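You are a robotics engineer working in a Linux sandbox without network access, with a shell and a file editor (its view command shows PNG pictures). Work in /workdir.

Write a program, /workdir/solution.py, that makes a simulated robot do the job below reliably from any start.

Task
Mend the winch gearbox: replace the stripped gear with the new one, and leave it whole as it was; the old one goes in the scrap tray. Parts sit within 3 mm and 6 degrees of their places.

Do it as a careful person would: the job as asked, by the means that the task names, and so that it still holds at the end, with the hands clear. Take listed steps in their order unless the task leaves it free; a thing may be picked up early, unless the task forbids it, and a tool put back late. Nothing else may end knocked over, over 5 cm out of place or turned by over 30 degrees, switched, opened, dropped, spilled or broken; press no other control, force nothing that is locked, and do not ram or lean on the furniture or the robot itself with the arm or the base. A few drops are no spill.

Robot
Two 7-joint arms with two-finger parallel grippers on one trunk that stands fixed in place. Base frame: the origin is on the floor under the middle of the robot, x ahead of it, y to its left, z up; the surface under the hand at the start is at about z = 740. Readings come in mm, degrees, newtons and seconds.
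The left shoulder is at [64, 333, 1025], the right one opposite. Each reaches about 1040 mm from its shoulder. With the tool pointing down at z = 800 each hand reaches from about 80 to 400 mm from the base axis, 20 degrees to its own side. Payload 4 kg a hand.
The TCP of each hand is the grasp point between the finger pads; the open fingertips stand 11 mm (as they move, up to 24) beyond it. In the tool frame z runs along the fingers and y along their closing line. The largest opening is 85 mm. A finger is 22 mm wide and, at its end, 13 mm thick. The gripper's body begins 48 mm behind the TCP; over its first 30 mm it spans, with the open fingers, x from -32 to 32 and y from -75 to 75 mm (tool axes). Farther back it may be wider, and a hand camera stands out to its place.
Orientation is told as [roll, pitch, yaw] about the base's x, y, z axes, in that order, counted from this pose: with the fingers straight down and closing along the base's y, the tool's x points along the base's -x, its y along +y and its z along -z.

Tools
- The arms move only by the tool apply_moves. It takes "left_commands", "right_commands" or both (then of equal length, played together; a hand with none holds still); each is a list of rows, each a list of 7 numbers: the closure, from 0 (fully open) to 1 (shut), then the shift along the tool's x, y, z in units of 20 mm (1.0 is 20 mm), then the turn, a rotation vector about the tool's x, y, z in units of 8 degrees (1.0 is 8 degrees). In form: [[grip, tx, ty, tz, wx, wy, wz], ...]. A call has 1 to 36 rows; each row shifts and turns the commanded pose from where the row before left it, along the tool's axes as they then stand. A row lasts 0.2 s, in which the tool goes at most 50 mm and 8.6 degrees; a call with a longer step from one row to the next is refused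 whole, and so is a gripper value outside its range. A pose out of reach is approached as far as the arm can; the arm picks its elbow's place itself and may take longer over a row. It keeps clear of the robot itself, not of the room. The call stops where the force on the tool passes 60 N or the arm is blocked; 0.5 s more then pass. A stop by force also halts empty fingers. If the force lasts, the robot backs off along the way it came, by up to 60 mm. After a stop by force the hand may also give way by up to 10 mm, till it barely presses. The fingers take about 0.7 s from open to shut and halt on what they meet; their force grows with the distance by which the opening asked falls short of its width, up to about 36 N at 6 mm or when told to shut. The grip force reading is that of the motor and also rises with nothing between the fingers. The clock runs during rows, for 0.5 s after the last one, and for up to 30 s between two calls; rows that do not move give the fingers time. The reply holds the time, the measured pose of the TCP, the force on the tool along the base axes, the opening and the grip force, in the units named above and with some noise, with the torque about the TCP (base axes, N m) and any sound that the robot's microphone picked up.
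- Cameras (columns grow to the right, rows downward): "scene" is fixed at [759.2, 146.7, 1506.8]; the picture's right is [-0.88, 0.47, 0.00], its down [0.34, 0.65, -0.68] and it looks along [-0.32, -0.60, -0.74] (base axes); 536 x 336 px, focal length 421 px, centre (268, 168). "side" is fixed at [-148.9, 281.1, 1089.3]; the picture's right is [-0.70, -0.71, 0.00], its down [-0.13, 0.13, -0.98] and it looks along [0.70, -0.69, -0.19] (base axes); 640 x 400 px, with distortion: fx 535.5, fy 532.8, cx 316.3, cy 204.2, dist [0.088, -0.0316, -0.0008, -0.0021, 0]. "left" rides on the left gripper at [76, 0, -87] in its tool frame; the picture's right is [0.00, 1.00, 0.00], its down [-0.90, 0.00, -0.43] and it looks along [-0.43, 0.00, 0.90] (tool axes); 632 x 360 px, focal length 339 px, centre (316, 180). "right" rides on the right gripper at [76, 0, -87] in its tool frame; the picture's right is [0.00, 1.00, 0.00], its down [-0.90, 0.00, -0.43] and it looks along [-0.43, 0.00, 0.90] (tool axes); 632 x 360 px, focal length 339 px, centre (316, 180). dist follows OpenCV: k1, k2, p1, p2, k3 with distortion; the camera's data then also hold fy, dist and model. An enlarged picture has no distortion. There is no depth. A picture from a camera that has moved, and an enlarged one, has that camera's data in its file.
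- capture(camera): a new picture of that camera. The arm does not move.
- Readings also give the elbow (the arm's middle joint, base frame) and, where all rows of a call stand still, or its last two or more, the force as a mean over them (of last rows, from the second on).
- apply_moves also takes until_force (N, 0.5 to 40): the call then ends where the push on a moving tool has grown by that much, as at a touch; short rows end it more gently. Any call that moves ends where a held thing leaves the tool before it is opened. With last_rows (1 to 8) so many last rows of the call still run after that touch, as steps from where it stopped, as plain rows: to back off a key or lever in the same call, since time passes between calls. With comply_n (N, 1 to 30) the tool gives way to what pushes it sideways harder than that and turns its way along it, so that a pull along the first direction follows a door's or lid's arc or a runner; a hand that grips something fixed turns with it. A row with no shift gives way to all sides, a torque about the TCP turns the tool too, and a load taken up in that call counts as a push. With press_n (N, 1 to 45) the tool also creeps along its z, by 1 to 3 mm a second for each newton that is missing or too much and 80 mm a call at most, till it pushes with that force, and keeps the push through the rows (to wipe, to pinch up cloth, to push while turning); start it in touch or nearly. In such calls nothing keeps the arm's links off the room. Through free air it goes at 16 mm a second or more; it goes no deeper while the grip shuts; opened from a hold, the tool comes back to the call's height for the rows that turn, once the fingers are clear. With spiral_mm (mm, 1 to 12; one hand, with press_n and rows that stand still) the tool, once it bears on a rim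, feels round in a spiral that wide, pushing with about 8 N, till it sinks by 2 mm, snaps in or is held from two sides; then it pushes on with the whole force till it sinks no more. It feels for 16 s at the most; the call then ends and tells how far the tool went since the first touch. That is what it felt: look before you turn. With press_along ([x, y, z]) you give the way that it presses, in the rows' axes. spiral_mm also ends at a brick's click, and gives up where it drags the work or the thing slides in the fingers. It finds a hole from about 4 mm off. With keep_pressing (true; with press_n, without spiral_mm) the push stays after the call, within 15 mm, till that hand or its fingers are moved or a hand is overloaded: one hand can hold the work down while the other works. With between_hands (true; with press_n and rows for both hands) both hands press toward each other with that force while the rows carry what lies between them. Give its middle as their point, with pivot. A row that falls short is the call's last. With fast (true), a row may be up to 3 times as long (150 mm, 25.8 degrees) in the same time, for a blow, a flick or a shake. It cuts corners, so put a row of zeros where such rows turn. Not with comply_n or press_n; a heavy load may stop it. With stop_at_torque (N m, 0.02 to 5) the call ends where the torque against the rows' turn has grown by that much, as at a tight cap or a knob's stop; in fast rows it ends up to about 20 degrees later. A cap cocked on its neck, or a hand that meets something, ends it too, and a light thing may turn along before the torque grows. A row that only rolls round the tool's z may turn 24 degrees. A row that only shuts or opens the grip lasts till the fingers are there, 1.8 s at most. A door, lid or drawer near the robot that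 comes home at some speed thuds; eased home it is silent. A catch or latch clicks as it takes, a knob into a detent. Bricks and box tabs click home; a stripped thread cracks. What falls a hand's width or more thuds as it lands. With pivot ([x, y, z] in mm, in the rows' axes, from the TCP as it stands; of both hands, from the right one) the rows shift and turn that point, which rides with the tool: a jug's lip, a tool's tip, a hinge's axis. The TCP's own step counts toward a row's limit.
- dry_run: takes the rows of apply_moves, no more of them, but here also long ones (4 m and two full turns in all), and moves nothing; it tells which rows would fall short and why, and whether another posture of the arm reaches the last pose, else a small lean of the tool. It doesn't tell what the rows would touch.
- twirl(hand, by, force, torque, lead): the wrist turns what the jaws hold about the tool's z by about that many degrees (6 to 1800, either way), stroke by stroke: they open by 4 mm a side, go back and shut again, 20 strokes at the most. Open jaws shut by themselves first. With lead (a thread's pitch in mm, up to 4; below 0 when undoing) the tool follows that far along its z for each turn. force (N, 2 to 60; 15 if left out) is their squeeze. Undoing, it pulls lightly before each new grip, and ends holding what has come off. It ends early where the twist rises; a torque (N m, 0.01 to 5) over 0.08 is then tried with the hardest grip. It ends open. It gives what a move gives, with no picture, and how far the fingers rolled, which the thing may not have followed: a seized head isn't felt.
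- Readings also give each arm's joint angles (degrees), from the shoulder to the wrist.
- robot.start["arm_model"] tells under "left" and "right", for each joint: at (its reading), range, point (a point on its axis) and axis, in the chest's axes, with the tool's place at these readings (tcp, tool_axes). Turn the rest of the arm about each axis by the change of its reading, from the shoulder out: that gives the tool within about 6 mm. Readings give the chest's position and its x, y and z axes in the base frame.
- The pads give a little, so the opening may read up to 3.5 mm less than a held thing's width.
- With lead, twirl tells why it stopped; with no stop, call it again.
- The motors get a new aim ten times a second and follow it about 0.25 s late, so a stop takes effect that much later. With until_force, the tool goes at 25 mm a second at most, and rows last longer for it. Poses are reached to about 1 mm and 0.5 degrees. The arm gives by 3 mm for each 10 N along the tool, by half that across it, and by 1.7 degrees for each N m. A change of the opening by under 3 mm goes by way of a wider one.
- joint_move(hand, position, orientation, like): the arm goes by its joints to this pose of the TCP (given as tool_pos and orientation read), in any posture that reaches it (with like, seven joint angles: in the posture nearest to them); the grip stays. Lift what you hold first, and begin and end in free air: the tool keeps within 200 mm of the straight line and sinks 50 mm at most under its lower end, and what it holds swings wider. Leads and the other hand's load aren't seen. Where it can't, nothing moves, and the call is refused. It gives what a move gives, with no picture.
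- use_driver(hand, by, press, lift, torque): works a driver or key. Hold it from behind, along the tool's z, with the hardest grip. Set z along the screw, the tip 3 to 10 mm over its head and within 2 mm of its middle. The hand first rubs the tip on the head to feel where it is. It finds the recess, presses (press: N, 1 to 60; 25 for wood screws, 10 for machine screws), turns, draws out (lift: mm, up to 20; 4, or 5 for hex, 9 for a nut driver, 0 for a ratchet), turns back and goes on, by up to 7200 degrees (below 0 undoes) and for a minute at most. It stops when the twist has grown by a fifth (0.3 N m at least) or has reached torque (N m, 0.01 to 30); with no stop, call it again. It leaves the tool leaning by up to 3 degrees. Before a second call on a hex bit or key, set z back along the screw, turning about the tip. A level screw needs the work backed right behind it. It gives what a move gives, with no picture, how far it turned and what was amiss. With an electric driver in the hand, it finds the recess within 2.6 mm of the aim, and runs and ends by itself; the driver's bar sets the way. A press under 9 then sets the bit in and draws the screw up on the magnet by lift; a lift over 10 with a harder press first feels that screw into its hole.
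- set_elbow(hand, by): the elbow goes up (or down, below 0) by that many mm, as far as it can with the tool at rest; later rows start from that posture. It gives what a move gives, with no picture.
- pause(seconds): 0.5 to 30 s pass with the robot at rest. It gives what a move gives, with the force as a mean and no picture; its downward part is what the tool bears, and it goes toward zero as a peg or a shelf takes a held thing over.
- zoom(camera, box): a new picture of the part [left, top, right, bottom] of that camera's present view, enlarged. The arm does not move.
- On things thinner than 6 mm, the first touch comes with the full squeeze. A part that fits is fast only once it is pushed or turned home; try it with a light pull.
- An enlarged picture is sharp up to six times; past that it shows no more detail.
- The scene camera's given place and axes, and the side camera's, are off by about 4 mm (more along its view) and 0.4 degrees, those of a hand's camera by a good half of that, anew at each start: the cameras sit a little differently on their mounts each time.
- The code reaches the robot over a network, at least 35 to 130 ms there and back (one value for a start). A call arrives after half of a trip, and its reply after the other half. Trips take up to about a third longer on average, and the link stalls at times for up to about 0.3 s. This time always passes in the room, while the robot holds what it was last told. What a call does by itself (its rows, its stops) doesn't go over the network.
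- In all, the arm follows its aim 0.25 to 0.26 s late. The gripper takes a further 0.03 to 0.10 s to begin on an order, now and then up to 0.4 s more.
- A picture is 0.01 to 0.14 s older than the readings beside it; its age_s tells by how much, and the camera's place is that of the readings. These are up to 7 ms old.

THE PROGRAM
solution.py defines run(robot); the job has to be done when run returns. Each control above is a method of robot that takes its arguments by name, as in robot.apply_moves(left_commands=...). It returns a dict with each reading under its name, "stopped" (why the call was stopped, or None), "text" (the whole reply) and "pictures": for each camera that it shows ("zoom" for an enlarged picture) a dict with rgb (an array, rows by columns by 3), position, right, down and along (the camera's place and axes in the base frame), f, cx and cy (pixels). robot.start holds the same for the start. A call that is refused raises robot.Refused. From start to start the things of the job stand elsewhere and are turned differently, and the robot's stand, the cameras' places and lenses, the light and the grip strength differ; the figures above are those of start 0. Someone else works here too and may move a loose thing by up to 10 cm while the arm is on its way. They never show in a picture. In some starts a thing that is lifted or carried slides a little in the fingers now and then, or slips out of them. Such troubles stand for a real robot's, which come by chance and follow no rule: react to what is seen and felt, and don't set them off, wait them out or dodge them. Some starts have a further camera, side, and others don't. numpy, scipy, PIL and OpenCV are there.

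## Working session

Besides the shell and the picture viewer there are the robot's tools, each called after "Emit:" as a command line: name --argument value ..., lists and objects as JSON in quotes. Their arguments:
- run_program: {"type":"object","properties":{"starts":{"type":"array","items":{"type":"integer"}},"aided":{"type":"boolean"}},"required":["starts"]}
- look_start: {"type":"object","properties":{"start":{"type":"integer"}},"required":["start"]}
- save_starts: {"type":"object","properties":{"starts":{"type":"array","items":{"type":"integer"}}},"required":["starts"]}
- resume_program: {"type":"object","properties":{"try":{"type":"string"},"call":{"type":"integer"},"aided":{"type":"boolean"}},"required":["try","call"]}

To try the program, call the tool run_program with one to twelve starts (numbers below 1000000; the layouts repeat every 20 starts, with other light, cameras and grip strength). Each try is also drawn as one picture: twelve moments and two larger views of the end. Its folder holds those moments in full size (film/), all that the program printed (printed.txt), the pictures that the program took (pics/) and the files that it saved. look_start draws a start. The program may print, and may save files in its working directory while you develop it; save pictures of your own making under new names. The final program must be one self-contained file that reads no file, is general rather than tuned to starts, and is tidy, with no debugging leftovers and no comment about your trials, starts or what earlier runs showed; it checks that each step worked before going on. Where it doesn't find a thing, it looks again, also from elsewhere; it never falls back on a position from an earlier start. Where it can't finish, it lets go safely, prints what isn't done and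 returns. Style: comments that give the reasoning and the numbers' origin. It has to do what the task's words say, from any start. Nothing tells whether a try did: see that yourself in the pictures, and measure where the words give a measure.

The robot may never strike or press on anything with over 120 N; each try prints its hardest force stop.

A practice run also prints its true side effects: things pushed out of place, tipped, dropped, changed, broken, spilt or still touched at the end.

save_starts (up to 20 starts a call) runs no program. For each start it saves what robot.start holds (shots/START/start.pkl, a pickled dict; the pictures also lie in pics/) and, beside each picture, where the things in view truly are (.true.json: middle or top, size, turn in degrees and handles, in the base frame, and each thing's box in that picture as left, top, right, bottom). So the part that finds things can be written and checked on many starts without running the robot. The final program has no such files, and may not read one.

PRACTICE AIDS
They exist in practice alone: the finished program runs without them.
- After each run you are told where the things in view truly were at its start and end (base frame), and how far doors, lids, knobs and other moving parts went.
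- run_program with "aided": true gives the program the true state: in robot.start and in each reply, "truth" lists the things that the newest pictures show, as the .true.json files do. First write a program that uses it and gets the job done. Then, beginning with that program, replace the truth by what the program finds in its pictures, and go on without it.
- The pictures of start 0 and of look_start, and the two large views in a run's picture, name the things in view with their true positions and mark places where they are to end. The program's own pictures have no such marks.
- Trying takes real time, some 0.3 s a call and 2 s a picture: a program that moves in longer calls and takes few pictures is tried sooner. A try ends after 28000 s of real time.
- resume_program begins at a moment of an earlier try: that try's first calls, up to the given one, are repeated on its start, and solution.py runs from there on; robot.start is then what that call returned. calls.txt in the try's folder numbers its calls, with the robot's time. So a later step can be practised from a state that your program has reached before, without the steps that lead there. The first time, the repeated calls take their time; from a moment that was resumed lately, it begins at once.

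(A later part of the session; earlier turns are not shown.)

Emit:
run_program --starts '[102,103,104,105,106,107,108,109,110,111,112,113]' --aided true

```text
start 102: the program ran to its end; ended at 109 s after 85 calls; force stops 0; side effects: none; picture: runs/011_start102/film.png
truly, at the start (base frame, mm): new gear middle [527.0, -438.0, 751.0], turned 50.0 degrees; gearbox cover middle [638.0, -492.0, 800.0], turned -90.0 degrees; stripped gear middle [638.0, -478.0, 790.0], turned -90.0 degrees; scrap tray top [470.0, -534.0, 744.0], turned 2.0 degrees; scrap tray middle [470.0, -534.0, 751.0], turned 2.0 degrees; folded orange t-shirt middle [505.0, -252.0, 771.0], turned -89.0 degrees; folded orange t-shirt middle [508.0, -248.0, 750.0], turned -91.0 degrees; microfiber cloth middle [694.0, -104.0, 759.0]
truly, at the end (base frame, mm): new gear middle [638.0, -478.0, 790.0], turned 54.0 degrees; gearbox cover middle [638.0, -491.0, 804.0], turned -90.0 degrees; stripped gear middle [470.0, -534.0, 755.0], turned -90.0 degrees; scrap tray top [470.0, -534.0, 744.0], turned 2.0 degrees; scrap tray middle [470.0, -534.0, 751.0], turned 2.0 degrees; gearbox leaflet middle [914.0, -380.0, 873.0], turned -94.0 degrees; folded orange t-shirt middle [505.0, -252.0, 771.0], turned -89.0 degrees; folded orange t-shirt middle [508.0, -248.0, 750.0], turned -91.0 degrees; microfiber cloth middle [694.0, -104.0, 759.0]
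] 17.5 
   TRUTH new gear [443.0, -415.0, 771.0] -> [637.0, -478.0, 825.0] 54.0 0 rel [  0.1   0.3 -26.2]
mv [ 638. -478.  838.] 79.6 [ 637.9 -478.1  836.4] [-0.2, 0.0, -0.3] [-0.5, 0.5, 0.0] 17.5 
go [ 638.  -478.   837.5] 80.4 [ 638.9 -478.1  837.4] [0.3, 0.0, 0.2] [0.8, 0.0, 0.2] 17.5 
go [ 638.3 -478.   837.8] 81.2 [ 638.8 -477.1  838.6] [-0.2, 0.0, 0.2] [0.3, 0.7, -0.5] 17.5 
go [ 638.2 -477.7  838.2] 82.0 [ 637.7 -478.1  837.4] [-0.2, 0.0, -0.4] [0.2, 0.3, 0.3] 17.5 
ins 85.4 [ 637.8 -478.1  816.7] [0.0, 0.0, 0.1] [0.3, -0.4, 0.2] 17.5 stopped in row 14 (right hand): the force on the tool changed by as much as was asked; the commanded pose now lies on the row's line, as far along as the tool got
grip 86.4 [ 637.8 -478.1  816.5] [0.0, 0.0, 0.1] [0.8, -0.2, -0.2] 28.7 
mv [ 638. -478.  860.] 88.5 [ 639.  -477.6  859.6] [0.0, 0.0, 0.1] [-0.3, 0.0, -0.5] 28.7 
mv [ 638. -492.  897.] 89.9 [ 636.8 -492.5  897.7] [0.0, 0.0, 0.1] [0.5, 0.7, 0.0] 52.7 
   TRUTH new gear [637.0, -478.0, 825.0] -> [638.0, -478.0, 790.0] 54.0 0 rel [   1.2   14.5 -107.7]
mv [ 673. -327.  890.] 92.5 [ 671.8 -327.3  890.6] [0.0, 0.0, 0.1] [-0.1, -0.5, -0.4] 52.7 
mv [ 673. -328.  795.] 94.8 [ 675.1 -326.9  793.9] [0.0, 0.0, 0.1] [0.0, 0.4, -0.3] 52.7 
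go [ 673.6 -327.7  794.7] 95.7 [ 674.  -327.8  795.6] [0.0, 0.0, -0.4] [-1.1, 0.1, 0.0] 52.7 
go [ 673.3 -327.9  795.2] 96.5 [ 672.8 -328.3  794.7] [0.0, 0.0, 0.1] [1.0, -0.4, 0.3] 52.7 
grip 98.2 [ 672.7 -328.3  794.7] [0.0, 0.0, 0.1] [0.2, 0.0, -0.6] 36.0 
mv [ 673. -328.  860.] 100.2 [ 673.7 -328.5  860.2] [0.0, 0.0, 0.1] [0.3, -0.3, -0.7] 36.0 
   TRUTH gearbox cover [673.0, -328.0, 762.0] -> [674.0, -328.0, 827.0] -90.0 0 rel [  0.3   0.5 -33.2]
mv [ 638. -492.  860.] 102.8 [ 636.3 -493.1  859.5] [0.0, 0.0, 0.1] [-0.1, 0.7, -0.3] 36.0 
mv [ 638. -492.  846.] 103.8 [ 638.  -491.9  845.7] [0.0, 0.0, 0.1] [-0.3, -0.4, -0.4] 36.0 
   TRUTH gearbox cover [674.0, -328.0, 827.0] -> [639.0, -492.0, 813.0] -90.0 0 rel [  1.   -0.1 -32.7]
cover in 105.7 [ 638.8 -490.8  840.8] [0.2, -0.1, 0.0] [0.7, 0.0, 0.0] 36.0 stopped in row 5 (right hand): the force on the tool changed by as much as was asked; the commanded pose now lies on the row's line, as far along as the tool got
grip 106.7 [ 638.4 -491.7  840.2] [0.2, -0.1, -0.4] [0.3, -0.1, 0.9] 52.7 
mv [ 638. -492.  897.] 108.6 [ 638.2 -490.   896.5] [-0.2, 0.0, 0.1] [0.5, 0.3, -1.4] 52.7 
   TRUTH gearbox cover [639.0, -492.0, 813.0] -> [638.0, -491.0, 804.0] -90.0 3 rel [ -0.2  -1.  -92.5]

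start 103: the program ran to its end; ended at 104 s after 84 calls; force stops 0; side effects: none; picture: runs/011_start103/film.png
truly, at the start (base frame, mm): new gear middle [533.0, -263.0, 751.0], turned 163.0 degrees; gearbox cover middle [638.0, -342.0, 800.0], turned -90.0 degrees; stripped gear middle [638.0, -328.0, 790.0], turned -90.0 degrees; scrap tray top [468.0, -396.0, 744.0], turned -92.0 degrees; scrap tray middle [468.0, -396.0, 751.0], turned -92.0 degrees; folded orange t-shirt middle [505.0, -102.0, 771.0], turned -89.0 degrees; folded orange t-shirt middle [508.0, -98.0, 750.0], turned -91.0 degrees; microfiber cloth middle [694.0, 46.0, 759.0]
truly, at the end (base frame, mm): new gear middle [638.0, -328.0, 790.0], turned 164.0 degrees; gearbox cover middle [638.0, -342.0, 801.0], turned -90.0 degrees; stripped gear middle [469.0, -397.0, 755.0], turned -90.0 degrees; scrap tray top [468.0, -396.0, 744.0], turned -92.0 degrees; scrap tray middle [468.0, -396.0, 751.0], turned -92.0 degrees; gearbox leaflet middle [918.0, -231.0, 873.0], turned -88.0 degrees; folded orange t-shirt middle [505.0, -102.0, 771.0], turned -89.0 degrees; folded orange t-shirt middle [508.0, -98.0, 750.0], turned -91.0 degrees; microfiber cloth middle [694.0, 46.0, 759.0]
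-0.2, 0.1] [0.8, 0.1, 0.3] 17.4 
mv [ 638. -328.  850.] 74.9 [ 636.7 -327.3  850.3] [-0.1, -0.2, 0.1] [1.2, 0.5, 0.8] 17.4 
   TRUTH new gear [534.0, -263.0, 771.0] -> [638.0, -327.0, 825.0] 162.0 1 rel [  1.3   0.3 -25.3]
mv [ 638. -328.  838.] 76.1 [ 638.3 -328.4  838.6] [-0.1, -0.2, 0.1] [0.0, 0.6, 0.0] 17.4 
ins 78.6 [ 638.1 -328.6  824.7] [0.2, 0.5, 0.1] [-1.0, 0.2, -0.5] 16.6 stopped in row 10 (right hand): the force on the tool changed by as much as was asked; the commanded pose now lies on the row's line, as far along as the tool got
turn 79.8 [ 638.5 -328.3  821.2] [0.2, 0.5, 2.7] [-2.1, 1.1, 0.5] 16.6 
turn 81.0 [ 638.2 -328.4  816.8] [0.2, 0.1, 5.6] [-3.0, 1.6, 0.2] 16.6 
grip 82.1 [ 639.3 -328.9  816.7] [0.2, 0.1, 5.7] [-0.6, -0.6, -0.5] 28.6 
mv [ 638. -328.  860.] 84.0 [ 638.  -328.8  861.5] [0.0, 0.1, 0.2] [0.1, 0.2, -0.3] 28.6 
mv [ 638. -342.  897.] 85.4 [ 637.9 -341.4  895.8] [0.0, 0.1, -0.3] [0.7, 0.1, 0.0] 52.7 
   TRUTH new gear [638.0, -327.0, 825.0] -> [638.0, -328.0, 790.0] 164.0 0 rel [ 1.000e-01  1.340e+01 -1.058e+02]
mv [ 673. -177.  890.] 87.9 [ 672.8 -175.7  890.6] [-0.2, 0.1, 0.1] [-0.1, -0.3, -0.2] 52.7 
mv [ 675. -177.  795.] 90.2 [ 674.4 -178.1  793.3] [-0.2, 0.1, 0.1] [0.2, 0.8, -0.5] 52.7 
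go [ 674.8 -177.3  794.5] 91.0 [ 674.5 -177.2  794.3] [0.3, 0.0, 0.1] [1.1, -0.3, -0.5] 52.7 
grip 92.7 [ 674.6 -177.   795.3] [0.4, 0.0, 0.1] [0.1, 0.2, 0.3] 36.1 
mv [ 675. -177.  860.] 94.7 [ 675.8 -176.   859.5] [-0.2, -0.1, 0.0] [-0.1, -0.2, -0.4] 36.1 
   TRUTH gearbox cover [675.0, -177.0, 762.0] -> [676.0, -176.0, 826.0] -90.0 1 rel [  0.2   0.  -33.5]
mv [ 638. -342.  860.] 97.2 [ 635.9 -343.   860.3] [-0.2, -0.1, 0.0] [0.5, -1.2, 0.0] 36.1 
mv [ 638. -342.  846.] 98.2 [ 638.8 -342.2  845.3] [0.3, -0.2, 0.0] [-0.8, -0.1, -0.1] 36.1 
go [ 638.2 -342.1  845.8] 99.0 [ 638.5 -342.2  846.7] [-0.2, 0.4, 0.0] [-0.2, -0.1, 0.2] 36.1 
   TRUTH gearbox cover [676.0, -176.0, 826.0] -> [639.0, -343.0, 813.0] -90.0 1 rel [  0.5  -0.8 -33.7]
cover in 100.9 [ 638.1 -342.5  840.1] [0.1, -0.1, 0.2] [-1.3, -0.4, -0.5] 36.1 stopped in row 6 (right hand): the force on the tool changed by as much as was asked; the commanded pose now lies on the row's line, as far along as the tool got
grip 101.9 [ 638.5 -342.4  840.2] [0.1, -0.1, -0.3] [0.0, 1.3, 0.1] 53.1 
mv [ 638. -342.  897.] 103.5 [ 638.8 -342.   897.2] [0.1, 0.0, 0.2] [1.2, 0.6, 0.5] 53.1 
   TRUTH gearbox cover [639.0, -343.0, 813.0] -> [638.0, -342.0, 801.0] -90.0 0 rel [ -0.8   0.  -96.2]

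start 104: the program ran to its end; ended at 96 s after 75 calls; force stops 0; side effects: none; picture: runs/011_start104/film.png
truly, at the start (base frame, mm): new gear middle [434.0, -418.0, 751.0], turned -95.0 degrees; gearbox cover middle [538.0, -492.0, 800.0], turned -90.0 degrees; stripped gear middle [538.0, -478.0, 790.0], turned -90.0 degrees; scrap tray top [399.0, -545.0, 744.0], turned -95.0 degrees; scrap tray middle [399.0, -545.0, 751.0], turned -95.0 degrees; folded orange t-shirt middle [405.0, -252.0, 771.0], turned -89.0 degrees; microfiber cloth middle [594.0, -104.0, 759.0]; folded orange t-shirt middle [408.0, -248.0, 750.0], turned -91.0 degrees; gearbox leaflet middle [797.0, -376.0, 873.0], turned -92.0 degrees; scrap cup middle [758.0, -88.0, 770.0], turned -100.0 degrees
truly, at the end (base frame, mm): new gear middle [538.0, -478.0, 790.0], turned -95.0 degrees; gearbox cover middle [538.0, -492.0, 800.0], turned -90.0 degrees; stripped gear middle [400.0, -545.0, 755.0], turned -90.0 degrees; scrap tray top [399.0, -545.0, 744.0], turned -95.0 degrees; scrap tray middle [399.0, -545.0, 751.0], turned -95.0 degrees; gearbox leaflet middle [797.0, -376.0, 873.0], turned -92.0 degrees; folded orange t-shirt middle [405.0, -252.0, 771.0], turned -89.0 degrees; folded orange t-shirt middle [408.0, -248.0, 750.0], turned -91.0 degrees; microfiber cloth middle [594.0, -104.0, 759.0]; cloth tray middle [623.0, 433.0, 752.0], turned -90.0 degrees
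3] 17.7 
mv [ 433.4 -418.2  797.4] 66.3 [ 433.6 -418.   797. ] [0.0, 0.0, 0.0] [-0.2, 0.1, 0.3] 17.7 
   TRUTH new gear [434.0, -418.0, 751.0] -> [435.0, -418.0, 771.0] -95.0 0 rel [  1.4   0.  -26. ]
mv [ 433.6 -418.   847. ] 68.2 [ 434.3 -417.8  847.1] [0.0, 0.0, 0.0] [0.2, -0.5, -0.6] 17.7 
mv [ 538. -478.  850.] 70.2 [ 538.1 -477.   851.4] [-0.3, -0.1, 0.0] [0.0, -0.7, 0.2] 17.7 
   TRUTH new gear [435.0, -418.0, 771.0] -> [539.0, -477.0, 825.0] -95.0 0 rel [  0.9   0.  -26.4]
mv [ 538. -478.  838.] 71.5 [ 538.2 -478.4  837.7] [0.1, 0.2, 0.0] [0.0, 0.0, 0.7] 17.7 
ins 74.7 [ 537.3 -478.   816.3] [0.1, 0.2, 0.0] [-1.3, -0.6, 0.5] 17.7 stopped in row 13 (right hand): the force on the tool changed by as much as was asked; the commanded pose now lies on the row's line, as far along as the tool got
grip 75.7 [ 537.9 -479.3  815.9] [0.1, 0.2, 0.0] [-1.1, -0.3, -0.1] 28.9 
mv [ 538. -478.  860.] 77.7 [ 537.  -477.   859.9] [-0.3, -0.4, 0.0] [0.3, 0.1, -0.2] 28.9 
mv [ 538. -492.  897.] 79.0 [ 538.4 -492.2  897.7] [0.0, 0.0, 0.0] [0.2, -0.1, 0.2] 52.9 
   TRUTH new gear [539.0, -477.0, 825.0] -> [538.0, -478.0, 790.0] -95.0 0 rel [  -0.4   14.2 -107.7]
mv [ 573. -327.  890.] 81.5 [ 572.4 -327.2  889.8] [0.0, 0.0, 0.0] [0.1, 0.0, -0.1] 52.9 
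mv [ 574. -327.  795.] 83.8 [ 574.1 -326.7  795.5] [0.0, 0.0, 0.0] [-0.2, 0.3, -0.2] 52.9 
grip 85.0 [ 574.  -326.9  795.3] [0.1, 0.0, 0.0] [-0.3, 0.3, 0.5] 36.0 
mv [ 574. -327.  860.] 87.0 [ 574.7 -326.6  860.2] [0.0, 0.0, 0.0] [-0.9, 0.4, -0.3] 36.0 
   TRUTH gearbox cover [574.0, -327.0, 762.0] -> [575.0, -327.0, 827.0] -90.0 0 rel [  0.3  -0.4 -33.2]
mv [ 538. -492.  860.] 89.5 [ 537.1 -492.6  860.5] [0.0, 0.0, -0.1] [0.8, -0.6, -1.0] 36.0 
mv [ 538. -492.  846.] 90.5 [ 538.7 -491.3  845.6] [0.0, 0.0, 0.0] [0.1, 0.5, -0.1] 36.0 
go [ 538.2 -491.8  845.9] 91.2 [ 538.1 -492.2  845.4] [0.1, 0.0, 0.0] [0.4, -0.2, -0.3] 36.0 
   TRUTH gearbox cover [575.0, -327.0, 827.0] -> [538.0, -492.0, 812.0] -90.0 0 rel [ -0.1   0.2 -33.4]
cover in 93.7 [ 537.9 -492.3  833.1] [0.1, 0.0, 0.0] [0.1, 0.0, -2.9] 36.0 stopped in row 9 (right hand): the force on the tool changed by as much as was asked; the commanded pose now lies on the row's line, as far along as the tool got
grip 94.7 [ 538.1 -492.3  834.4] [0.1, -0.1, 0.0] [1.1, 0.0, -0.1] 53.4 
mv [ 538. -492.  897.] 96.2 [ 537.9 -492.6  896.5] [-0.2, 0.2, 0.0] [1.2, 1.3, -0.8] 52.8 
   TRUTH gearbox cover [538.0, -492.0, 812.0] -> [538.0, -492.0, 800.0] -90.0 0 rel [  0.1   0.6 -96.5]

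start 105: the program ran to its end; ended at 101 s after 79 calls; force stops 0; side effects: none; picture: runs/011_start105/film.png
truly, at the start (base frame, mm): new gear middle [542.0, -444.0, 751.0], turned -84.0 degrees; gearbox cover middle [688.0, -492.0, 800.0], turned -90.0 degrees; stripped gear middle [688.0, -478.0, 790.0], turned -90.0 degrees; scrap tray top [527.0, -547.0, 744.0], turned 118.0 degrees; scrap tray middle [527.0, -547.0, 751.0], turned 118.0 degrees; folded orange t-shirt middle [555.0, -252.0, 771.0], turned -89.0 degrees; folded orange t-shirt middle [558.0, -248.0, 750.0], turned -91.0 degrees; microfiber cloth middle [744.0, -104.0, 759.0]
truly, at the end (base frame, mm): new gear middle [688.0, -478.0, 790.0], turned -84.0 degrees; gearbox cover middle [688.0, -492.0, 801.0], turned -90.0 degrees; stripped gear middle [526.0, -547.0, 755.0], turned -90.0 degrees; scrap tray top [527.0, -547.0, 744.0], turned 118.0 degrees; scrap tray middle [527.0, -547.0, 751.0], turned 118.0 degrees; gearbox leaflet middle [959.0, -379.0, 873.0], turned -88.0 degrees; folded orange t-shirt middle [555.0, -252.0, 771.0], turned -89.0 degrees; folded orange t-shirt middle [558.0, -248.0, 750.0], turned -91.0 degrees; microfiber cloth middle [744.0, -104.0, 759.0]
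 688. -478.  838.] 72.6 [ 688.9 -477.1  839.5] [0.0, -0.3, -0.1] [-0.3, -0.7, -0.9] 18.3 
go [ 688.3 -477.7  838.4] 73.4 [ 688.4 -479.1  838.3] [0.1, 0.2, 0.4] [-0.8, -0.2, -0.5] 18.3 
go [ 688.1 -478.3  838.1] 74.2 [ 688.7 -478.2  839.3] [0.1, 0.2, -0.1] [-0.2, 0.3, -0.3] 18.3 
go [ 688.2 -478.1  838.4] 75.0 [ 688.4 -478.7  837.8] [0.0, -0.3, -0.1] [-0.6, 0.3, 0.5] 18.3 
go [ 688.1 -478.2  837.9] 75.9 [ 688.  -477.4  839. ] [-0.4, -0.1, -0.2] [0.4, 0.0, -0.2] 18.3 
ins 79.6 [ 687.6 -478.1  816.1] [0.0, 0.2, -0.2] [0.2, -1.4, 0.8] 18.3 stopped in row 15 (right hand): the force on the tool changed by as much as was asked; the commanded pose now lies on the row's line, as far along as the tool got
grip 80.5 [ 687.5 -478.1  816. ] [0.1, 0.2, 0.3] [0.1, -0.1, 0.3] 28.9 
mv [ 688. -478.  860.] 82.5 [ 687.7 -477.5  860. ] [0.1, 0.2, -0.2] [-0.3, -0.9, 0.4] 28.9 
mv [ 688. -492.  897.] 83.9 [ 687.3 -492.4  897.5] [-0.1, -0.2, -0.1] [-0.5, 0.0, 0.4] 53.1 
   TRUTH new gear [686.0, -478.0, 822.0] -> [688.0, -478.0, 790.0] -84.0 0 rel [   0.7   14.4 -107.5]
mv [ 723. -327.  890.] 86.4 [ 723.1 -325.3  889.8] [-0.1, -0.2, -0.1] [-0.6, 0.5, 0.5] 53.1 
mv [ 723. -328.  795.] 88.8 [ 723.5 -328.5  795.5] [0.1, 0.2, -0.1] [-0.2, 0.8, 1.3] 53.1 
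grip 89.9 [ 723.6 -328.6  795.8] [0.1, 0.2, -0.1] [0.6, -1.1, -0.3] 36.0 
mv [ 723. -328.  860.] 91.9 [ 722.3 -328.6  859.2] [0.1, 0.0, 0.4] [0.4, -0.1, 0.7] 36.0 
   TRUTH gearbox cover [723.0, -328.0, 762.0] -> [721.0, -329.0, 825.0] -90.0 0 rel [ -1.3  -0.4 -34.2]
mv [ 688. -492.  860.] 94.4 [ 688.9 -493.6  859. ] [-0.1, 0.1, 0.0] [0.0, 0.1, -1.0] 36.0 
mv [ 688. -492.  846.] 95.4 [ 688.7 -491.4  846.6] [-0.1, 0.1, 0.0] [-0.3, -0.6, -0.2] 36.0 
go [ 688.2 -491.8  846.2] 96.2 [ 687.6 -491.   846.5] [-0.1, 0.1, 0.0] [0.0, 0.5, -0.1] 36.0 
go [ 687.9 -491.7  846.2] 97.0 [ 687.4 -491.7  845.6] [0.3, -0.6, 0.0] [0.0, 0.0, -0.1] 36.0 
   TRUTH gearbox cover [721.0, -329.0, 825.0] -> [688.0, -491.0, 812.0] -90.0 1 rel [  0.6   0.7 -33.6]
cover in 98.8 [ 688.2 -492.1  840.1] [0.3, -0.2, 0.0] [0.7, -1.3, -0.9] 36.0 stopped in row 5 (right hand): the force on the tool changed by as much as was asked; the commanded pose now lies on the row's line, as far along as the tool got
grip 99.8 [ 687.1 -491.8  840.2] [0.3, -0.2, 0.0] [-0.6, -0.6, 0.3] 52.6 
mv [ 688. -492.  897.] 101.3 [ 687.9 -492.4  897. ] [-0.2, 0.0, 0.0] [0.5, 0.3, 0.3] 52.6 
   TRUTH gearbox cover [688.0, -491.0, 812.0] -> [688.0, -492.0, 801.0] -90.0 0 rel [  0.1   0.4 -96. ]

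start 106: the program ran to its end; ended at 106 s after 84 calls; force stops 0; side effects: none; picture: runs/011_start106/film.png
truly, at the start (base frame, mm): new gear middle [449.0, -473.0, 751.0], turned -123.0 degrees; gearbox cover middle [538.0, -392.0, 800.0], turned -90.0 degrees; stripped gear middle [538.0, -378.0, 790.0], turned -90.0 degrees; scrap tray top [321.0, -421.0, 744.0], turned 144.0 degrees; scrap tray middle [321.0, -421.0, 751.0], turned 144.0 degrees; folded orange t-shirt middle [405.0, -152.0, 771.0], turned -89.0 degrees; folded orange t-shirt middle [408.0, -148.0, 750.0], turned -91.0 degrees; microfiber cloth middle [594.0, -4.0, 759.0]
truly, at the end (base frame, mm): new gear middle [538.0, -378.0, 790.0], turned -65.0 degrees; gearbox cover middle [538.0, -392.0, 800.0], turned -90.0 degrees; stripped gear middle [321.0, -422.0, 755.0], turned -90.0 degrees; scrap tray top [321.0, -421.0, 744.0], turned 144.0 degrees; scrap tray middle [321.0, -421.0, 751.0], turned 144.0 degrees; gearbox leaflet middle [814.0, -298.0, 873.0], turned -92.0 degrees; folded orange t-shirt middle [405.0, -152.0, 771.0], turned -89.0 degrees; folded orange t-shirt middle [408.0, -148.0, 750.0], turned -91.0 degrees; microfiber cloth middle [594.0, -4.0, 759.0]
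): the force on the tool changed by as much as was asked; the commanded pose now lies on the row's line, as far along as the tool got
grip 79.7 [ 538.2 -376.2  816.4] [-0.1, -12.1, 0.2] [-0.8, 0.7, 0.3] 28.6 
mv [ 538. -378.  860.] 81.7 [ 537.5 -378.1  860.2] [0.2, -0.1, -0.1] [-0.4, -0.5, 0.5] 28.6 
mv [ 538. -392.  897.] 83.0 [ 538.3 -392.8  897.7] [0.0, 0.3, -0.1] [-0.1, -0.4, -0.2] 52.8 
   TRUTH new gear [539.0, -377.0, 825.0] -> [538.0, -378.0, 790.0] -65.0 0 rel [  -0.3   14.8 -107.7]
mv [ 573. -227.  890.] 85.5 [ 572.9 -225.6  888.7] [0.0, -0.2, 0.3] [-0.7, 0.0, 0.1] 52.8 
mv [ 572. -228.  795.] 87.7 [ 572.6 -228.7  794.7] [0.0, 0.0, -0.3] [0.3, 0.5, 0.9] 52.8 
go [ 572.2 -228.2  794.9] 88.5 [ 572.6 -228.5  795.9] [0.0, 0.0, 0.3] [-0.6, 0.1, 0.6] 52.8 
go [ 572.2 -228.2  795.3] 89.2 [ 571.3 -228.8  794.7] [0.0, 0.0, -0.3] [-0.7, -1.1, 0.1] 52.8 
go [ 571.8 -228.2  794.9] 90.0 [ 570.7 -227.6  794.6] [0.0, 0.0, 0.2] [-0.4, -0.2, 0.3] 52.8 
go [ 571.6 -227.9  794.9] 90.8 [ 572.1 -228.6  795.5] [0.0, 0.0, 0.2] [-0.1, 0.0, 0.2] 52.8 
grip 92.4 [ 572.2 -228.5  795.8] [0.1, -0.1, -0.1] [0.4, 0.1, 0.4] 35.7 
mv [ 572. -228.  860.] 94.4 [ 571.5 -227.4  858.7] [-0.1, 0.3, -0.1] [0.3, -0.1, -0.3] 35.7 
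   TRUTH gearbox cover [572.0, -228.0, 762.0] -> [571.0, -227.0, 825.0] -90.0 0 rel [ -0.5   0.4 -33.7]
mv [ 538. -392.  860.] 96.8 [ 536.3 -391.5  860.2] [-0.2, 0.0, -0.1] [-0.5, -0.7, 0.7] 35.7 
mv [ 538. -392.  846.] 97.8 [ 537.8 -393.4  845.6] [-0.2, 0.0, -0.1] [-0.8, 0.2, -1.1] 35.7 
go [ 537.9 -392.4  845.9] 98.6 [ 539.3 -392.3  845.8] [0.3, 0.2, 0.4] [0.1, -0.1, 0.0] 35.7 
go [ 538.4 -392.1  845.9] 99.3 [ 538.6 -391.   847.1] [0.0, -0.4, -0.1] [1.0, -0.6, -0.2] 35.7 
go [ 538.2 -391.7  846.3] 100.1 [ 539.  -392.1  846.1] [-0.2, 0.0, -0.1] [-0.1, 0.3, -0.5] 35.7 
go [ 538.3 -392.   846. ] 100.8 [ 537.9 -391.1  845.7] [0.3, 0.1, -0.1] [0.8, 1.1, -1.1] 35.7 
   TRUTH gearbox cover [571.0, -227.0, 825.0] -> [538.0, -391.0, 812.0] -90.0 0 rel [  0.1   0.1 -33.7]
cover in 103.0 [ 537.9 -392.6  834. ] [0.1, 0.0, 0.2] [-1.5, -0.9, -0.8] 35.7 stopped in row 7 (right hand): the force on the tool changed by as much as was asked; the commanded pose now lies on the row's line, as far along as the tool got
grip 104.0 [ 538.9 -392.2  834.1] [0.1, 0.0, 0.2] [0.8, 0.8, 0.3] 52.7 
mv [ 538. -392.  897.] 105.5 [ 538.5 -392.2  897.6] [0.1, 0.0, 0.2] [0.2, 0.1, 0.2] 52.7 
   TRUTH gearbox cover [538.0, -391.0, 812.0] -> [538.0, -392.0, 800.0] -90.0 0 rel [ -0.5   0.2 -97.6]

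start 107: the program ran to its end; ended at 31 s after 24 calls; force stops 0; side effects: none; picture: runs/011_start107/film.png
truly, at the start (base frame, mm): new gear middle [392.0, -487.0, 751.0], turned 153.0 degrees; gearbox cover middle [538.0, -392.0, 800.0], turned -90.0 degrees; stripped gear middle [538.0, -378.0, 790.0], turned -90.0 degrees; scrap tray top [386.0, -374.0, 744.0], turned 157.0 degrees; scrap tray middle [386.0, -374.0, 751.0], turned 157.0 degrees; folded orange t-shirt middle [405.0, -152.0, 771.0], turned -89.0 degrees; microfiber cloth middle [594.0, -4.0, 759.0]; folded orange t-shirt middle [408.0, -148.0, 750.0], turned -91.0 degrees; scrap cup middle [758.0, 12.0, 770.0], turned -100.0 degrees
truly, at the end (base frame, mm): new gear middle [392.0, -487.0, 751.0], turned 153.0 degrees; gearbox cover middle [556.0, -315.0, 794.0], turned -93.0 degrees; stripped gear middle [538.0, -378.0, 790.0], turned -90.0 degrees; folded orange t-shirt middle [405.0, -152.0, 771.0], turned -89.0 degrees; folded orange t-shirt middle [408.0, -148.0, 750.0], turned -91.0 degrees; scrap tray middle [386.0, -374.0, 751.0], turned 157.0 degrees; gearbox leaflet middle [809.0, -263.0, 873.0], turned -88.0 degrees; microfiber cloth middle [594.0, -4.0, 759.0]; scrap cup middle [758.0, 12.0, 770.0], turned -100.0 degrees
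mv [ 288. -362. 1040.] 3.6 [ 288.2 -361.1 1039.3] [0.0, 0.0, 0.0] [-0.3, 0.4, -0.3] 85.6 
mv [ 498. -282. 1000.] 6.8 [ 498.1 -282.4 1000.3] [0.0, 0.0, 0.0] [-0.3, 0.2, -0.3] 85.6 
mv [ 538. -392.  897.] 9.3 [ 537.5 -392.2  896.8] [0.0, 0.0, 0.0] [-0.2, 0.1, 0.5] 85.6 
mv [ 538. -382.  887.] 11.7 [ 538.4 -382.3  887.6] [-0.2, -0.1, -39.7] [0.1, 0.3, -0.4] 85.6 
mv [ 538. -382.  912.] 15.3 [ 539.  -382.7  912.5] [0.4, -0.2, 44.7] [0.4, 0.3, 0.7] 85.6 
mv [ 513. -392.  887.] 17.9 [ 513.7 -392.2  886.3] [0.0, -22.4, 0.1] [-0.1, 0.0, -0.3] 85.6 
mv [ 538. -392.  865.] 19.6 [ 537.4 -391.9  865. ] [0.0, 0.2, 0.0] [-0.3, 0.6, -0.2] 53.4 
mv [ 538. -392.  833.] 21.1 [ 536.3 -392.2  832.8] [0.0, 0.2, 0.0] [0.1, 0.0, -0.2] 53.4 
go [ 537.5 -392.1  832.9] 21.9 [ 537.9 -390.6  833.9] [-0.2, -0.3, 0.0] [-0.7, -0.2, 0.9] 53.4 
go [ 538.  -391.6  833.3] 22.6 [ 538.4 -391.9  832.7] [-0.2, -0.2, -0.1] [-0.1, 0.5, -0.4] 53.4 
grip 24.4 [ 538.3 -392.5  832.9] [0.2, 0.0, -0.1] [0.8, 0.8, -0.8] 35.8 
mv [ 538.3 -392.5  844.9] 25.8 [ 538.9 -392.3  843.8] [0.2, -0.1, -0.1] [0.8, -0.4, -0.1] 35.8 
mv [ 538. -392.  860.] 27.2 [ 537.4 -392.2  860.1] [-0.5, 0.2, -0.1] [0.0, 0.0, -1.2] 35.8 
mv [ 573. -227.  860.] 29.2 [ 564.1 -259.9  860.2] [0.2, 0.0, 0.1] [-0.7, 1.5, 0.1] 0.2 stopped in row 7 (right hand): the held thing left the tool; the commanded pose is now the measured one
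LOST t: 29.2
left_tool_pos: [418.9, 218.3, 1080.1]
left_orientation: [0.0, 0.0, 0.1]
left_contact_force: [1.1, 1.1, -0.1]
left_torque: [-0.01, 0.03, -0.01]
left_finger_gap: 85.1
left_finger_force: 0.0
left_joint angles: [12.5, 9.2, -5.5, 90.1, 0.9, 80.7, 161.8]
left_elbow: [127.7, 321.8, 1442.7]
right_tool_pos: [564.1, -259.9, 860.2]
right_orientation: [0.2, 0.0, 0.1]
right_contact_force: [-0.7, 1.5, 0.1]
right_torque: [-0.14, 0.02, -0.01]
right_finger_gap: 0.2
right_finger_force: 24.1
right_joint angles: [-138.3, -57.2, -107.5, 87.7, -55.7, 76.7, -143.2]
right_elbow: [315.7, -84.4, 1248.2]
right joints allow a turn about the tool's z of: [40.0, -350.0]
chest position: [-0.0, 0.1, 1024.8]
chest axes: [[1.0, 0.0001, 0.0001], [-0.0001, 1.0, -0.0002], [-0.0001, 0.0002, 1.0]]
stopped in row 7 (right hand): the held thing left the tool; the commanded pose is now the measured one
   TRUTH gearbox cover [538.0, -392.0, 800.0] -> [556.0, -315.0, 794.0] -93.0 31 rel [ -8.1 -55.1 -66.2]
mv [ 544.1 -259.9  920.2] 30.9 [ 545.3 -262.3  919.3] [-0.3, 0.0, -0.1] [0.5, -0.4, -0.3] 85.2

start 108: the program ran to its end; ended at 104 s after 81 calls; force stops 0; side effects: none; picture: runs/011_start108/film.png
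truly, at the start (base frame, mm): new gear middle [411.0, -405.0, 751.0], turned -16.0 degrees; gearbox cover middle [588.0, -442.0, 800.0], turned -90.0 degrees; stripped gear middle [588.0, -428.0, 790.0], turned -90.0 degrees; scrap tray top [442.0, -495.0, 744.0], turned -84.0 degrees; scrap tray middle [442.0, -495.0, 751.0], turned -84.0 degrees; folded orange t-shirt middle [455.0, -202.0, 771.0], turned -89.0 degrees; folded orange t-shirt middle [458.0, -198.0, 750.0], turned -91.0 degrees; microfiber cloth middle [644.0, -54.0, 759.0]
truly, at the end (base frame, mm): new gear middle [588.0, -428.0, 790.0], turned -17.0 degrees; gearbox cover middle [588.0, -442.0, 800.0], turned -90.0 degrees; stripped gear middle [443.0, -496.0, 755.0], turned -90.0 degrees; scrap tray top [442.0, -495.0, 744.0], turned -84.0 degrees; scrap tray middle [442.0, -495.0, 751.0], turned -84.0 degrees; gearbox leaflet middle [839.0, -307.0, 873.0], turned -91.0 degrees; folded orange t-shirt middle [455.0, -202.0, 771.0], turned -89.0 degrees; folded orange t-shirt middle [458.0, -198.0, 750.0], turned -91.0 degrees; microfiber cloth middle [644.0, -54.0, 759.0]
 new gear [411.0, -404.0, 771.0] -> [588.0, -430.0, 827.0] -16.0 0 rel [ -0.4  -0.2 -26.1]
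mv [ 588. -428.  838.] 74.8 [ 588.4 -428.8  837.7] [0.2, 0.0, 0.2] [0.7, 0.2, 0.4] 17.2 
go [ 588.1 -428.2  837.9] 75.6 [ 588.5 -428.9  837.9] [0.2, 0.0, 0.2] [0.8, -0.2, -0.6] 17.2 
go [ 588.2 -428.3  838. ] 76.4 [ 588.1 -428.4  837.5] [-0.5, -0.1, -0.3] [-0.6, -0.5, -0.4] 17.2 
ins 79.7 [ 588.1 -427.9  816.1] [-0.1, -0.1, 0.2] [2.4, -1.2, 0.3] 17.2 stopped in row 13 (right hand): the force on the tool changed by as much as was asked; the commanded pose now lies on the row's line, as far along as the tool got
grip 80.7 [ 586.4 -426.9  815.6] [0.2, 0.4, 0.2] [0.1, -0.2, 0.0] 29.1 
mv [ 588. -428.  860.] 82.8 [ 588.  -428.5  860.5] [-0.1, -0.2, -0.3] [0.2, -0.3, -0.1] 29.1 
mv [ 588. -442.  897.] 84.2 [ 587.2 -442.1  896.5] [0.0, -0.1, 0.1] [-0.9, 0.0, 0.1] 53.5 
   TRUTH new gear [588.0, -430.0, 827.0] -> [588.0, -428.0, 790.0] -17.0 0 rel [   0.8   14.1 -106.5]
mv [ 623. -277.  890.] 86.7 [ 624.3 -276.9  887. ] [0.0, -0.1, 0.1] [0.4, 0.8, 0.8] 53.5 
mv [ 622. -277.  795.] 89.1 [ 620.7 -276.4  799.4] [0.0, -0.1, 0.1] [0.8, -0.3, -0.1] 53.5 
go [ 621.6 -276.8  796.3] 89.9 [ 622.6 -276.3  795.2] [0.0, -0.1, 0.1] [-0.6, 0.3, -0.3] 53.5 
go [ 622.2 -276.8  795.1] 90.7 [ 621.9 -277.1  795.3] [0.0, -0.1, 0.1] [-0.6, -0.8, 0.6] 53.5 
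grip 92.5 [ 621.6 -276.6  795.6] [0.2, 0.2, -0.4] [0.4, -0.6, 0.6] 36.2 
mv [ 622. -277.  860.] 94.5 [ 622.5 -276.9  862.3] [-0.1, -0.2, 0.1] [0.5, 0.1, -0.7] 36.2 
   TRUTH gearbox cover [622.0, -277.0, 762.0] -> [623.0, -277.0, 828.0] -89.0 1 rel [  0.5  -0.1 -34.3]
mv [ 588. -442.  860.] 97.0 [ 588.6 -444.2  859.8] [-0.2, 0.1, 0.2] [0.2, 0.3, -1.2] 36.2 
mv [ 588. -442.  846.] 98.1 [ 587.8 -440.8  846.2] [-0.2, 0.1, 0.2] [-0.3, 0.5, -0.2] 36.2 
go [ 587.9 -441.6  846.1] 98.9 [ 588.2 -442.2  845.5] [0.2, -0.2, -0.3] [-0.7, -0.4, -0.4] 36.2 
   TRUTH gearbox cover [623.0, -277.0, 828.0] -> [588.0, -442.0, 812.0] -90.0 0 rel [ -0.2   0.2 -33.5]
cover in 101.3 [ 588.2 -442.4  833.9] [0.2, 0.0, -0.3] [1.8, -0.1, -1.9] 36.2 stopped in row 8 (right hand): the force on the tool changed by as much as was asked; the commanded pose now lies on the row's line, as far along as the tool got
grip 102.5 [ 588.1 -442.6  834.1] [0.2, 0.1, 0.0] [-0.8, 0.4, 0.3] 53.0 
mv [ 588. -442.  897.] 104.1 [ 588.7 -441.2  894.6] [0.2, 0.1, 0.0] [-0.2, 0.6, -0.4] 53.0 
   TRUTH gearbox cover [588.0, -442.0, 812.0] -> [588.0, -442.0, 800.0] -90.0 0 rel [ -0.7  -0.8 -94.6]

start 109: the program ran to its end; ended at 98 s after 75 calls; force stops 0; side effects: none; picture: runs/011_start109/film.png
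truly, at the start (base frame, mm): new gear middle [462.0, -326.0, 751.0], turned 176.0 degrees; gearbox cover middle [538.0, -342.0, 800.0], turned -90.0 degrees; stripped gear middle [538.0, -328.0, 790.0], turned -90.0 degrees; scrap tray top [331.0, -319.0, 744.0], turned -121.0 degrees; folded orange t-shirt middle [405.0, -102.0, 771.0], turned -89.0 degrees; microfiber cloth middle [594.0, 46.0, 759.0]; folded orange t-shirt middle [408.0, -98.0, 750.0], turned -91.0 degrees; scrap tray middle [331.0, -319.0, 751.0], turned -121.0 degrees; gearbox leaflet middle [811.0, -228.0, 873.0], turned -88.0 degrees; scrap cup middle [758.0, 62.0, 770.0], turned -100.0 degrees
truly, at the end (base frame, mm): new gear middle [538.0, -329.0, 790.0], turned 175.0 degrees; gearbox cover middle [538.0, -342.0, 800.0], turned -90.0 degrees; stripped gear middle [332.0, -319.0, 755.0], turned -90.0 degrees; scrap tray top [331.0, -319.0, 744.0], turned -121.0 degrees; scrap tray middle [331.0, -319.0, 751.0], turned -121.0 degrees; gearbox leaflet middle [811.0, -228.0, 873.0], turned -88.0 degrees; folded orange t-shirt middle [405.0, -102.0, 771.0], turned -89.0 degrees; folded orange t-shirt middle [408.0, -98.0, 750.0], turned -91.0 degrees; microfiber cloth middle [594.0, 46.0, 759.0]
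] 18.1 
mv [ 462.8 -326.2  797.2] 67.6 [ 462.5 -325.9  798.1] [0.0, 0.0, 0.0] [-0.6, 0.9, 0.1] 18.1 
   TRUTH new gear [462.0, -326.0, 751.0] -> [462.0, -326.0, 772.0] 176.0 0 rel [ -0.5  -0.1 -26.1]
mv [ 462.5 -325.9  848.1] 69.6 [ 463.7 -325.3  848.3] [0.0, 0.0, 0.0] [0.4, -0.4, -0.4] 18.1 
mv [ 538. -328.  850.] 71.2 [ 538.3 -327.5  849.7] [0.0, 0.0, -0.1] [-0.5, 0.2, 0.0] 18.1 
   TRUTH new gear [462.0, -326.0, 772.0] -> [538.0, -328.0, 823.0] 176.0 0 rel [ -0.3  -0.5 -26.7]
mv [ 538. -328.  838.] 72.6 [ 537.8 -327.8  838.6] [0.0, 0.0, 0.0] [-0.4, 1.1, -0.1] 18.1 
ins 76.0 [ 538.  -328.4  816.3] [0.0, 0.0, -0.1] [1.8, -0.7, 0.6] 18.1 stopped in row 14 (right hand): the force on the tool changed by as much as was asked; the commanded pose now lies on the row's line, as far along as the tool got
grip 77.0 [ 536.6 -328.5  816. ] [0.0, 0.0, 0.3] [0.0, 0.4, -0.4] 29.2 
mv [ 538. -328.  860.] 79.1 [ 539.  -328.1  859.9] [0.0, 0.0, 0.3] [-0.2, -0.2, -0.2] 29.2 
mv [ 538. -342.  897.] 80.5 [ 537.1 -341.   897.3] [0.1, 0.0, -0.2] [-0.5, 0.8, 0.6] 53.3 
   TRUTH new gear [538.0, -328.0, 823.0] -> [538.0, -329.0, 790.0] 175.0 0 rel [   0.9   12.  -107.3]
mv [ 573. -177.  890.] 83.1 [ 574.1 -177.4  889.1] [0.1, 0.0, -0.3] [-0.3, 0.7, 0.2] 53.3 
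mv [ 573. -177.  795.] 85.5 [ 572.4 -178.2  796.7] [0.0, 0.1, 0.3] [0.4, 0.5, -0.6] 53.3 
go [ 572.8 -177.4  795.5] 86.3 [ 573.4 -177.5  795.5] [0.0, 0.1, -0.3] [0.3, 0.7, 0.5] 53.3 
grip 87.3 [ 573.4 -177.3  795.5] [0.1, 0.1, -0.3] [0.2, 0.9, 0.6] 36.1 
mv [ 573. -177.  860.] 89.3 [ 572.5 -176.9  858.1] [-0.3, -0.2, 0.3] [0.5, -0.6, -1.2] 36.1 
   TRUTH gearbox cover [573.0, -177.0, 762.0] -> [572.0, -177.0, 825.0] -89.0 1 rel [ -0.5  -0.1 -33.1]
mv [ 538. -342.  860.] 91.9 [ 537.8 -342.1  859.5] [-0.2, 0.1, 0.0] [0.6, 0.1, 0.3] 36.1 
mv [ 538. -342.  846.] 92.9 [ 537.4 -342.1  846.3] [0.5, -0.1, 0.0] [-0.7, 0.6, -0.2] 36.1 
   TRUTH gearbox cover [572.0, -177.0, 825.0] -> [537.0, -342.0, 813.0] -90.0 0 rel [ -0.4   0.1 -33.3]
cover in 95.6 [ 538.8 -342.4  833.4] [-0.1, 0.1, 0.0] [0.3, -2.6, -0.6] 36.1 stopped in row 9 (right hand): the force on the tool changed by as much as was asked; the commanded pose now lies on the row's line, as far along as the tool got
grip 96.7 [ 538.6 -341.3  834.5] [0.0, 0.0, 0.0] [-0.4, 0.3, 0.0] 53.3 
mv [ 538. -342.  897.] 98.3 [ 538.3 -341.6  895.8] [-0.1, 0.0, 0.0] [1.0, 0.4, 0.2] 53.3 
   TRUTH gearbox cover [537.0, -342.0, 813.0] -> [538.0, -342.0, 800.0] -90.0 0 rel [ -0.3  -0.4 -95.8]

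start 110: the program ran to its end; ended at 102 s after 75 calls; force stops 0; side effects: none; picture: runs/011_start110/film.png
truly, at the start (base frame, mm): new gear middle [347.0, -343.0, 751.0], turned -23.0 degrees; gearbox cover middle [588.0, -342.0, 800.0], turned -90.0 degrees; stripped gear middle [588.0, -328.0, 790.0], turned -90.0 degrees; scrap tray top [463.0, -319.0, 744.0], turned -177.0 degrees; folded orange t-shirt middle [455.0, -102.0, 771.0], turned -89.0 degrees; folded orange t-shirt middle [458.0, -98.0, 750.0], turned -91.0 degrees; scrap tray middle [463.0, -319.0, 751.0], turned -177.0 degrees; microfiber cloth middle [644.0, 46.0, 759.0]
truly, at the end (base frame, mm): new gear middle [588.0, -328.0, 790.0], turned -23.0 degrees; gearbox cover middle [588.0, -342.0, 800.0], turned -90.0 degrees; stripped gear middle [463.0, -319.0, 755.0], turned -90.0 degrees; scrap tray top [463.0, -319.0, 744.0], turned -177.0 degrees; scrap tray middle [463.0, -319.0, 751.0], turned -177.0 degrees; gearbox leaflet middle [841.0, -211.0, 873.0], turned -86.0 degrees; folded orange t-shirt middle [455.0, -102.0, 771.0], turned -89.0 degrees; folded orange t-shirt middle [458.0, -98.0, 750.0], turned -91.0 degrees; microfiber cloth middle [644.0, 46.0, 759.0]
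47.6 -343.2  797. ] 68.3 [ 346.7 -343.   796.3] [0.1, -0.1, 0.1] [-0.5, 0.4, -0.2] 16.4 
   TRUTH new gear [347.0, -343.0, 751.0] -> [346.0, -343.0, 770.0] -23.0 0 rel [ -0.7   0.  -26.3]
mv [ 346.7 -343.   846.3] 70.3 [ 346.7 -343.6  846.6] [-0.1, 0.4, 0.1] [0.1, -0.6, -0.7] 16.4 
mv [ 588. -328.  850.] 73.4 [ 588.3 -327.9  850.6] [0.0, -0.1, 0.0] [-0.6, 0.2, 1.4] 16.4 
   TRUTH new gear [346.0, -343.0, 770.0] -> [588.0, -328.0, 825.0] -23.0 0 rel [ -0.3  -0.1 -25.6]
mv [ 588. -328.  838.] 74.9 [ 588.  -328.4  838.1] [0.0, -0.2, 0.0] [-0.6, -0.9, 0.1] 16.4 
ins 78.6 [ 587.9 -328.3  815.9] [-0.1, -0.1, 0.0] [-0.8, 0.5, -0.1] 16.4 stopped in row 15 (right hand): the force on the tool changed by as much as was asked; the commanded pose now lies on the row's line, as far along as the tool got
grip 79.7 [ 587.9 -328.3  815.8] [-0.1, -0.1, 0.0] [-0.4, -0.3, 0.2] 29.4 
mv [ 588. -328.  860.] 81.7 [ 588.1 -327.3  859.5] [0.1, 0.2, 0.0] [-0.6, -0.4, -0.1] 29.4 
mv [ 588. -342.  897.] 83.2 [ 587.1 -341.7  897.2] [0.1, 0.1, 0.0] [0.3, 0.7, -0.5] 53.4 
   TRUTH new gear [588.0, -328.0, 825.0] -> [588.0, -328.0, 790.0] -23.0 0 rel [   0.9   13.7 -107.2]
mv [ 623. -177.  890.] 85.8 [ 622.9 -178.2  889.2] [0.1, 0.1, 0.0] [0.2, -0.4, -0.1] 53.4 
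mv [ 623. -177.  795.] 88.3 [ 623.5 -175.9  795.1] [-0.2, -0.3, 0.0] [0.0, 0.0, 1.3] 53.4 
go [ 623.2 -176.7  795. ] 89.2 [ 623.1 -176.5  795.4] [0.0, 0.2, 0.0] [0.0, 0.9, -0.1] 53.4 
grip 90.4 [ 623.1 -176.6  795.3] [0.0, 0.2, 0.0] [0.4, 0.5, 0.6] 36.2 
mv [ 623. -177.  860.] 92.5 [ 623.  -177.8  860.4] [0.0, 0.2, 0.0] [-0.1, 0.5, -0.4] 36.2 
   TRUTH gearbox cover [623.0, -177.0, 762.0] -> [623.0, -178.0, 827.0] -90.0 0 rel [  0.   -0.2 -33.4]
mv [ 588. -342.  860.] 95.3 [ 587.4 -341.9  857.9] [0.0, -0.3, 0.1] [0.4, -0.3, -0.4] 36.2 
mv [ 588. -342.  846.] 96.4 [ 588.4 -341.8  846.7] [0.0, -0.3, 0.1] [-0.1, -1.0, 0.4] 36.2 
   TRUTH gearbox cover [623.0, -178.0, 827.0] -> [589.0, -342.0, 813.0] -90.0 0 rel [  0.6  -0.2 -33.7]
cover in 99.0 [ 587.8 -342.5  833.4] [0.1, 0.3, -0.3] [-1.1, -2.5, -2.3] 36.2 stopped in row 9 (right hand): the force on the tool changed by as much as was asked; the commanded pose now lies on the row's line, as far along as the tool got
grip 100.1 [ 588.6 -342.3  834.1] [0.1, 0.2, -0.3] [-0.1, 0.7, 0.6] 53.1 
mv [ 588. -342.  897.] 101.8 [ 588.1 -342.7  897.3] [0.0, 0.0, 0.1] [-0.6, -0.9, -0.3] 53.1 
   TRUTH gearbox cover [589.0, -342.0, 813.0] -> [588.0, -342.0, 800.0] -90.0 0 rel [ -0.1   0.7 -97.3]

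start 111: the program ran to its end; ended at 30 s after 22 calls; force stops 0; side effects: none; picture: runs/011_start111/film.png
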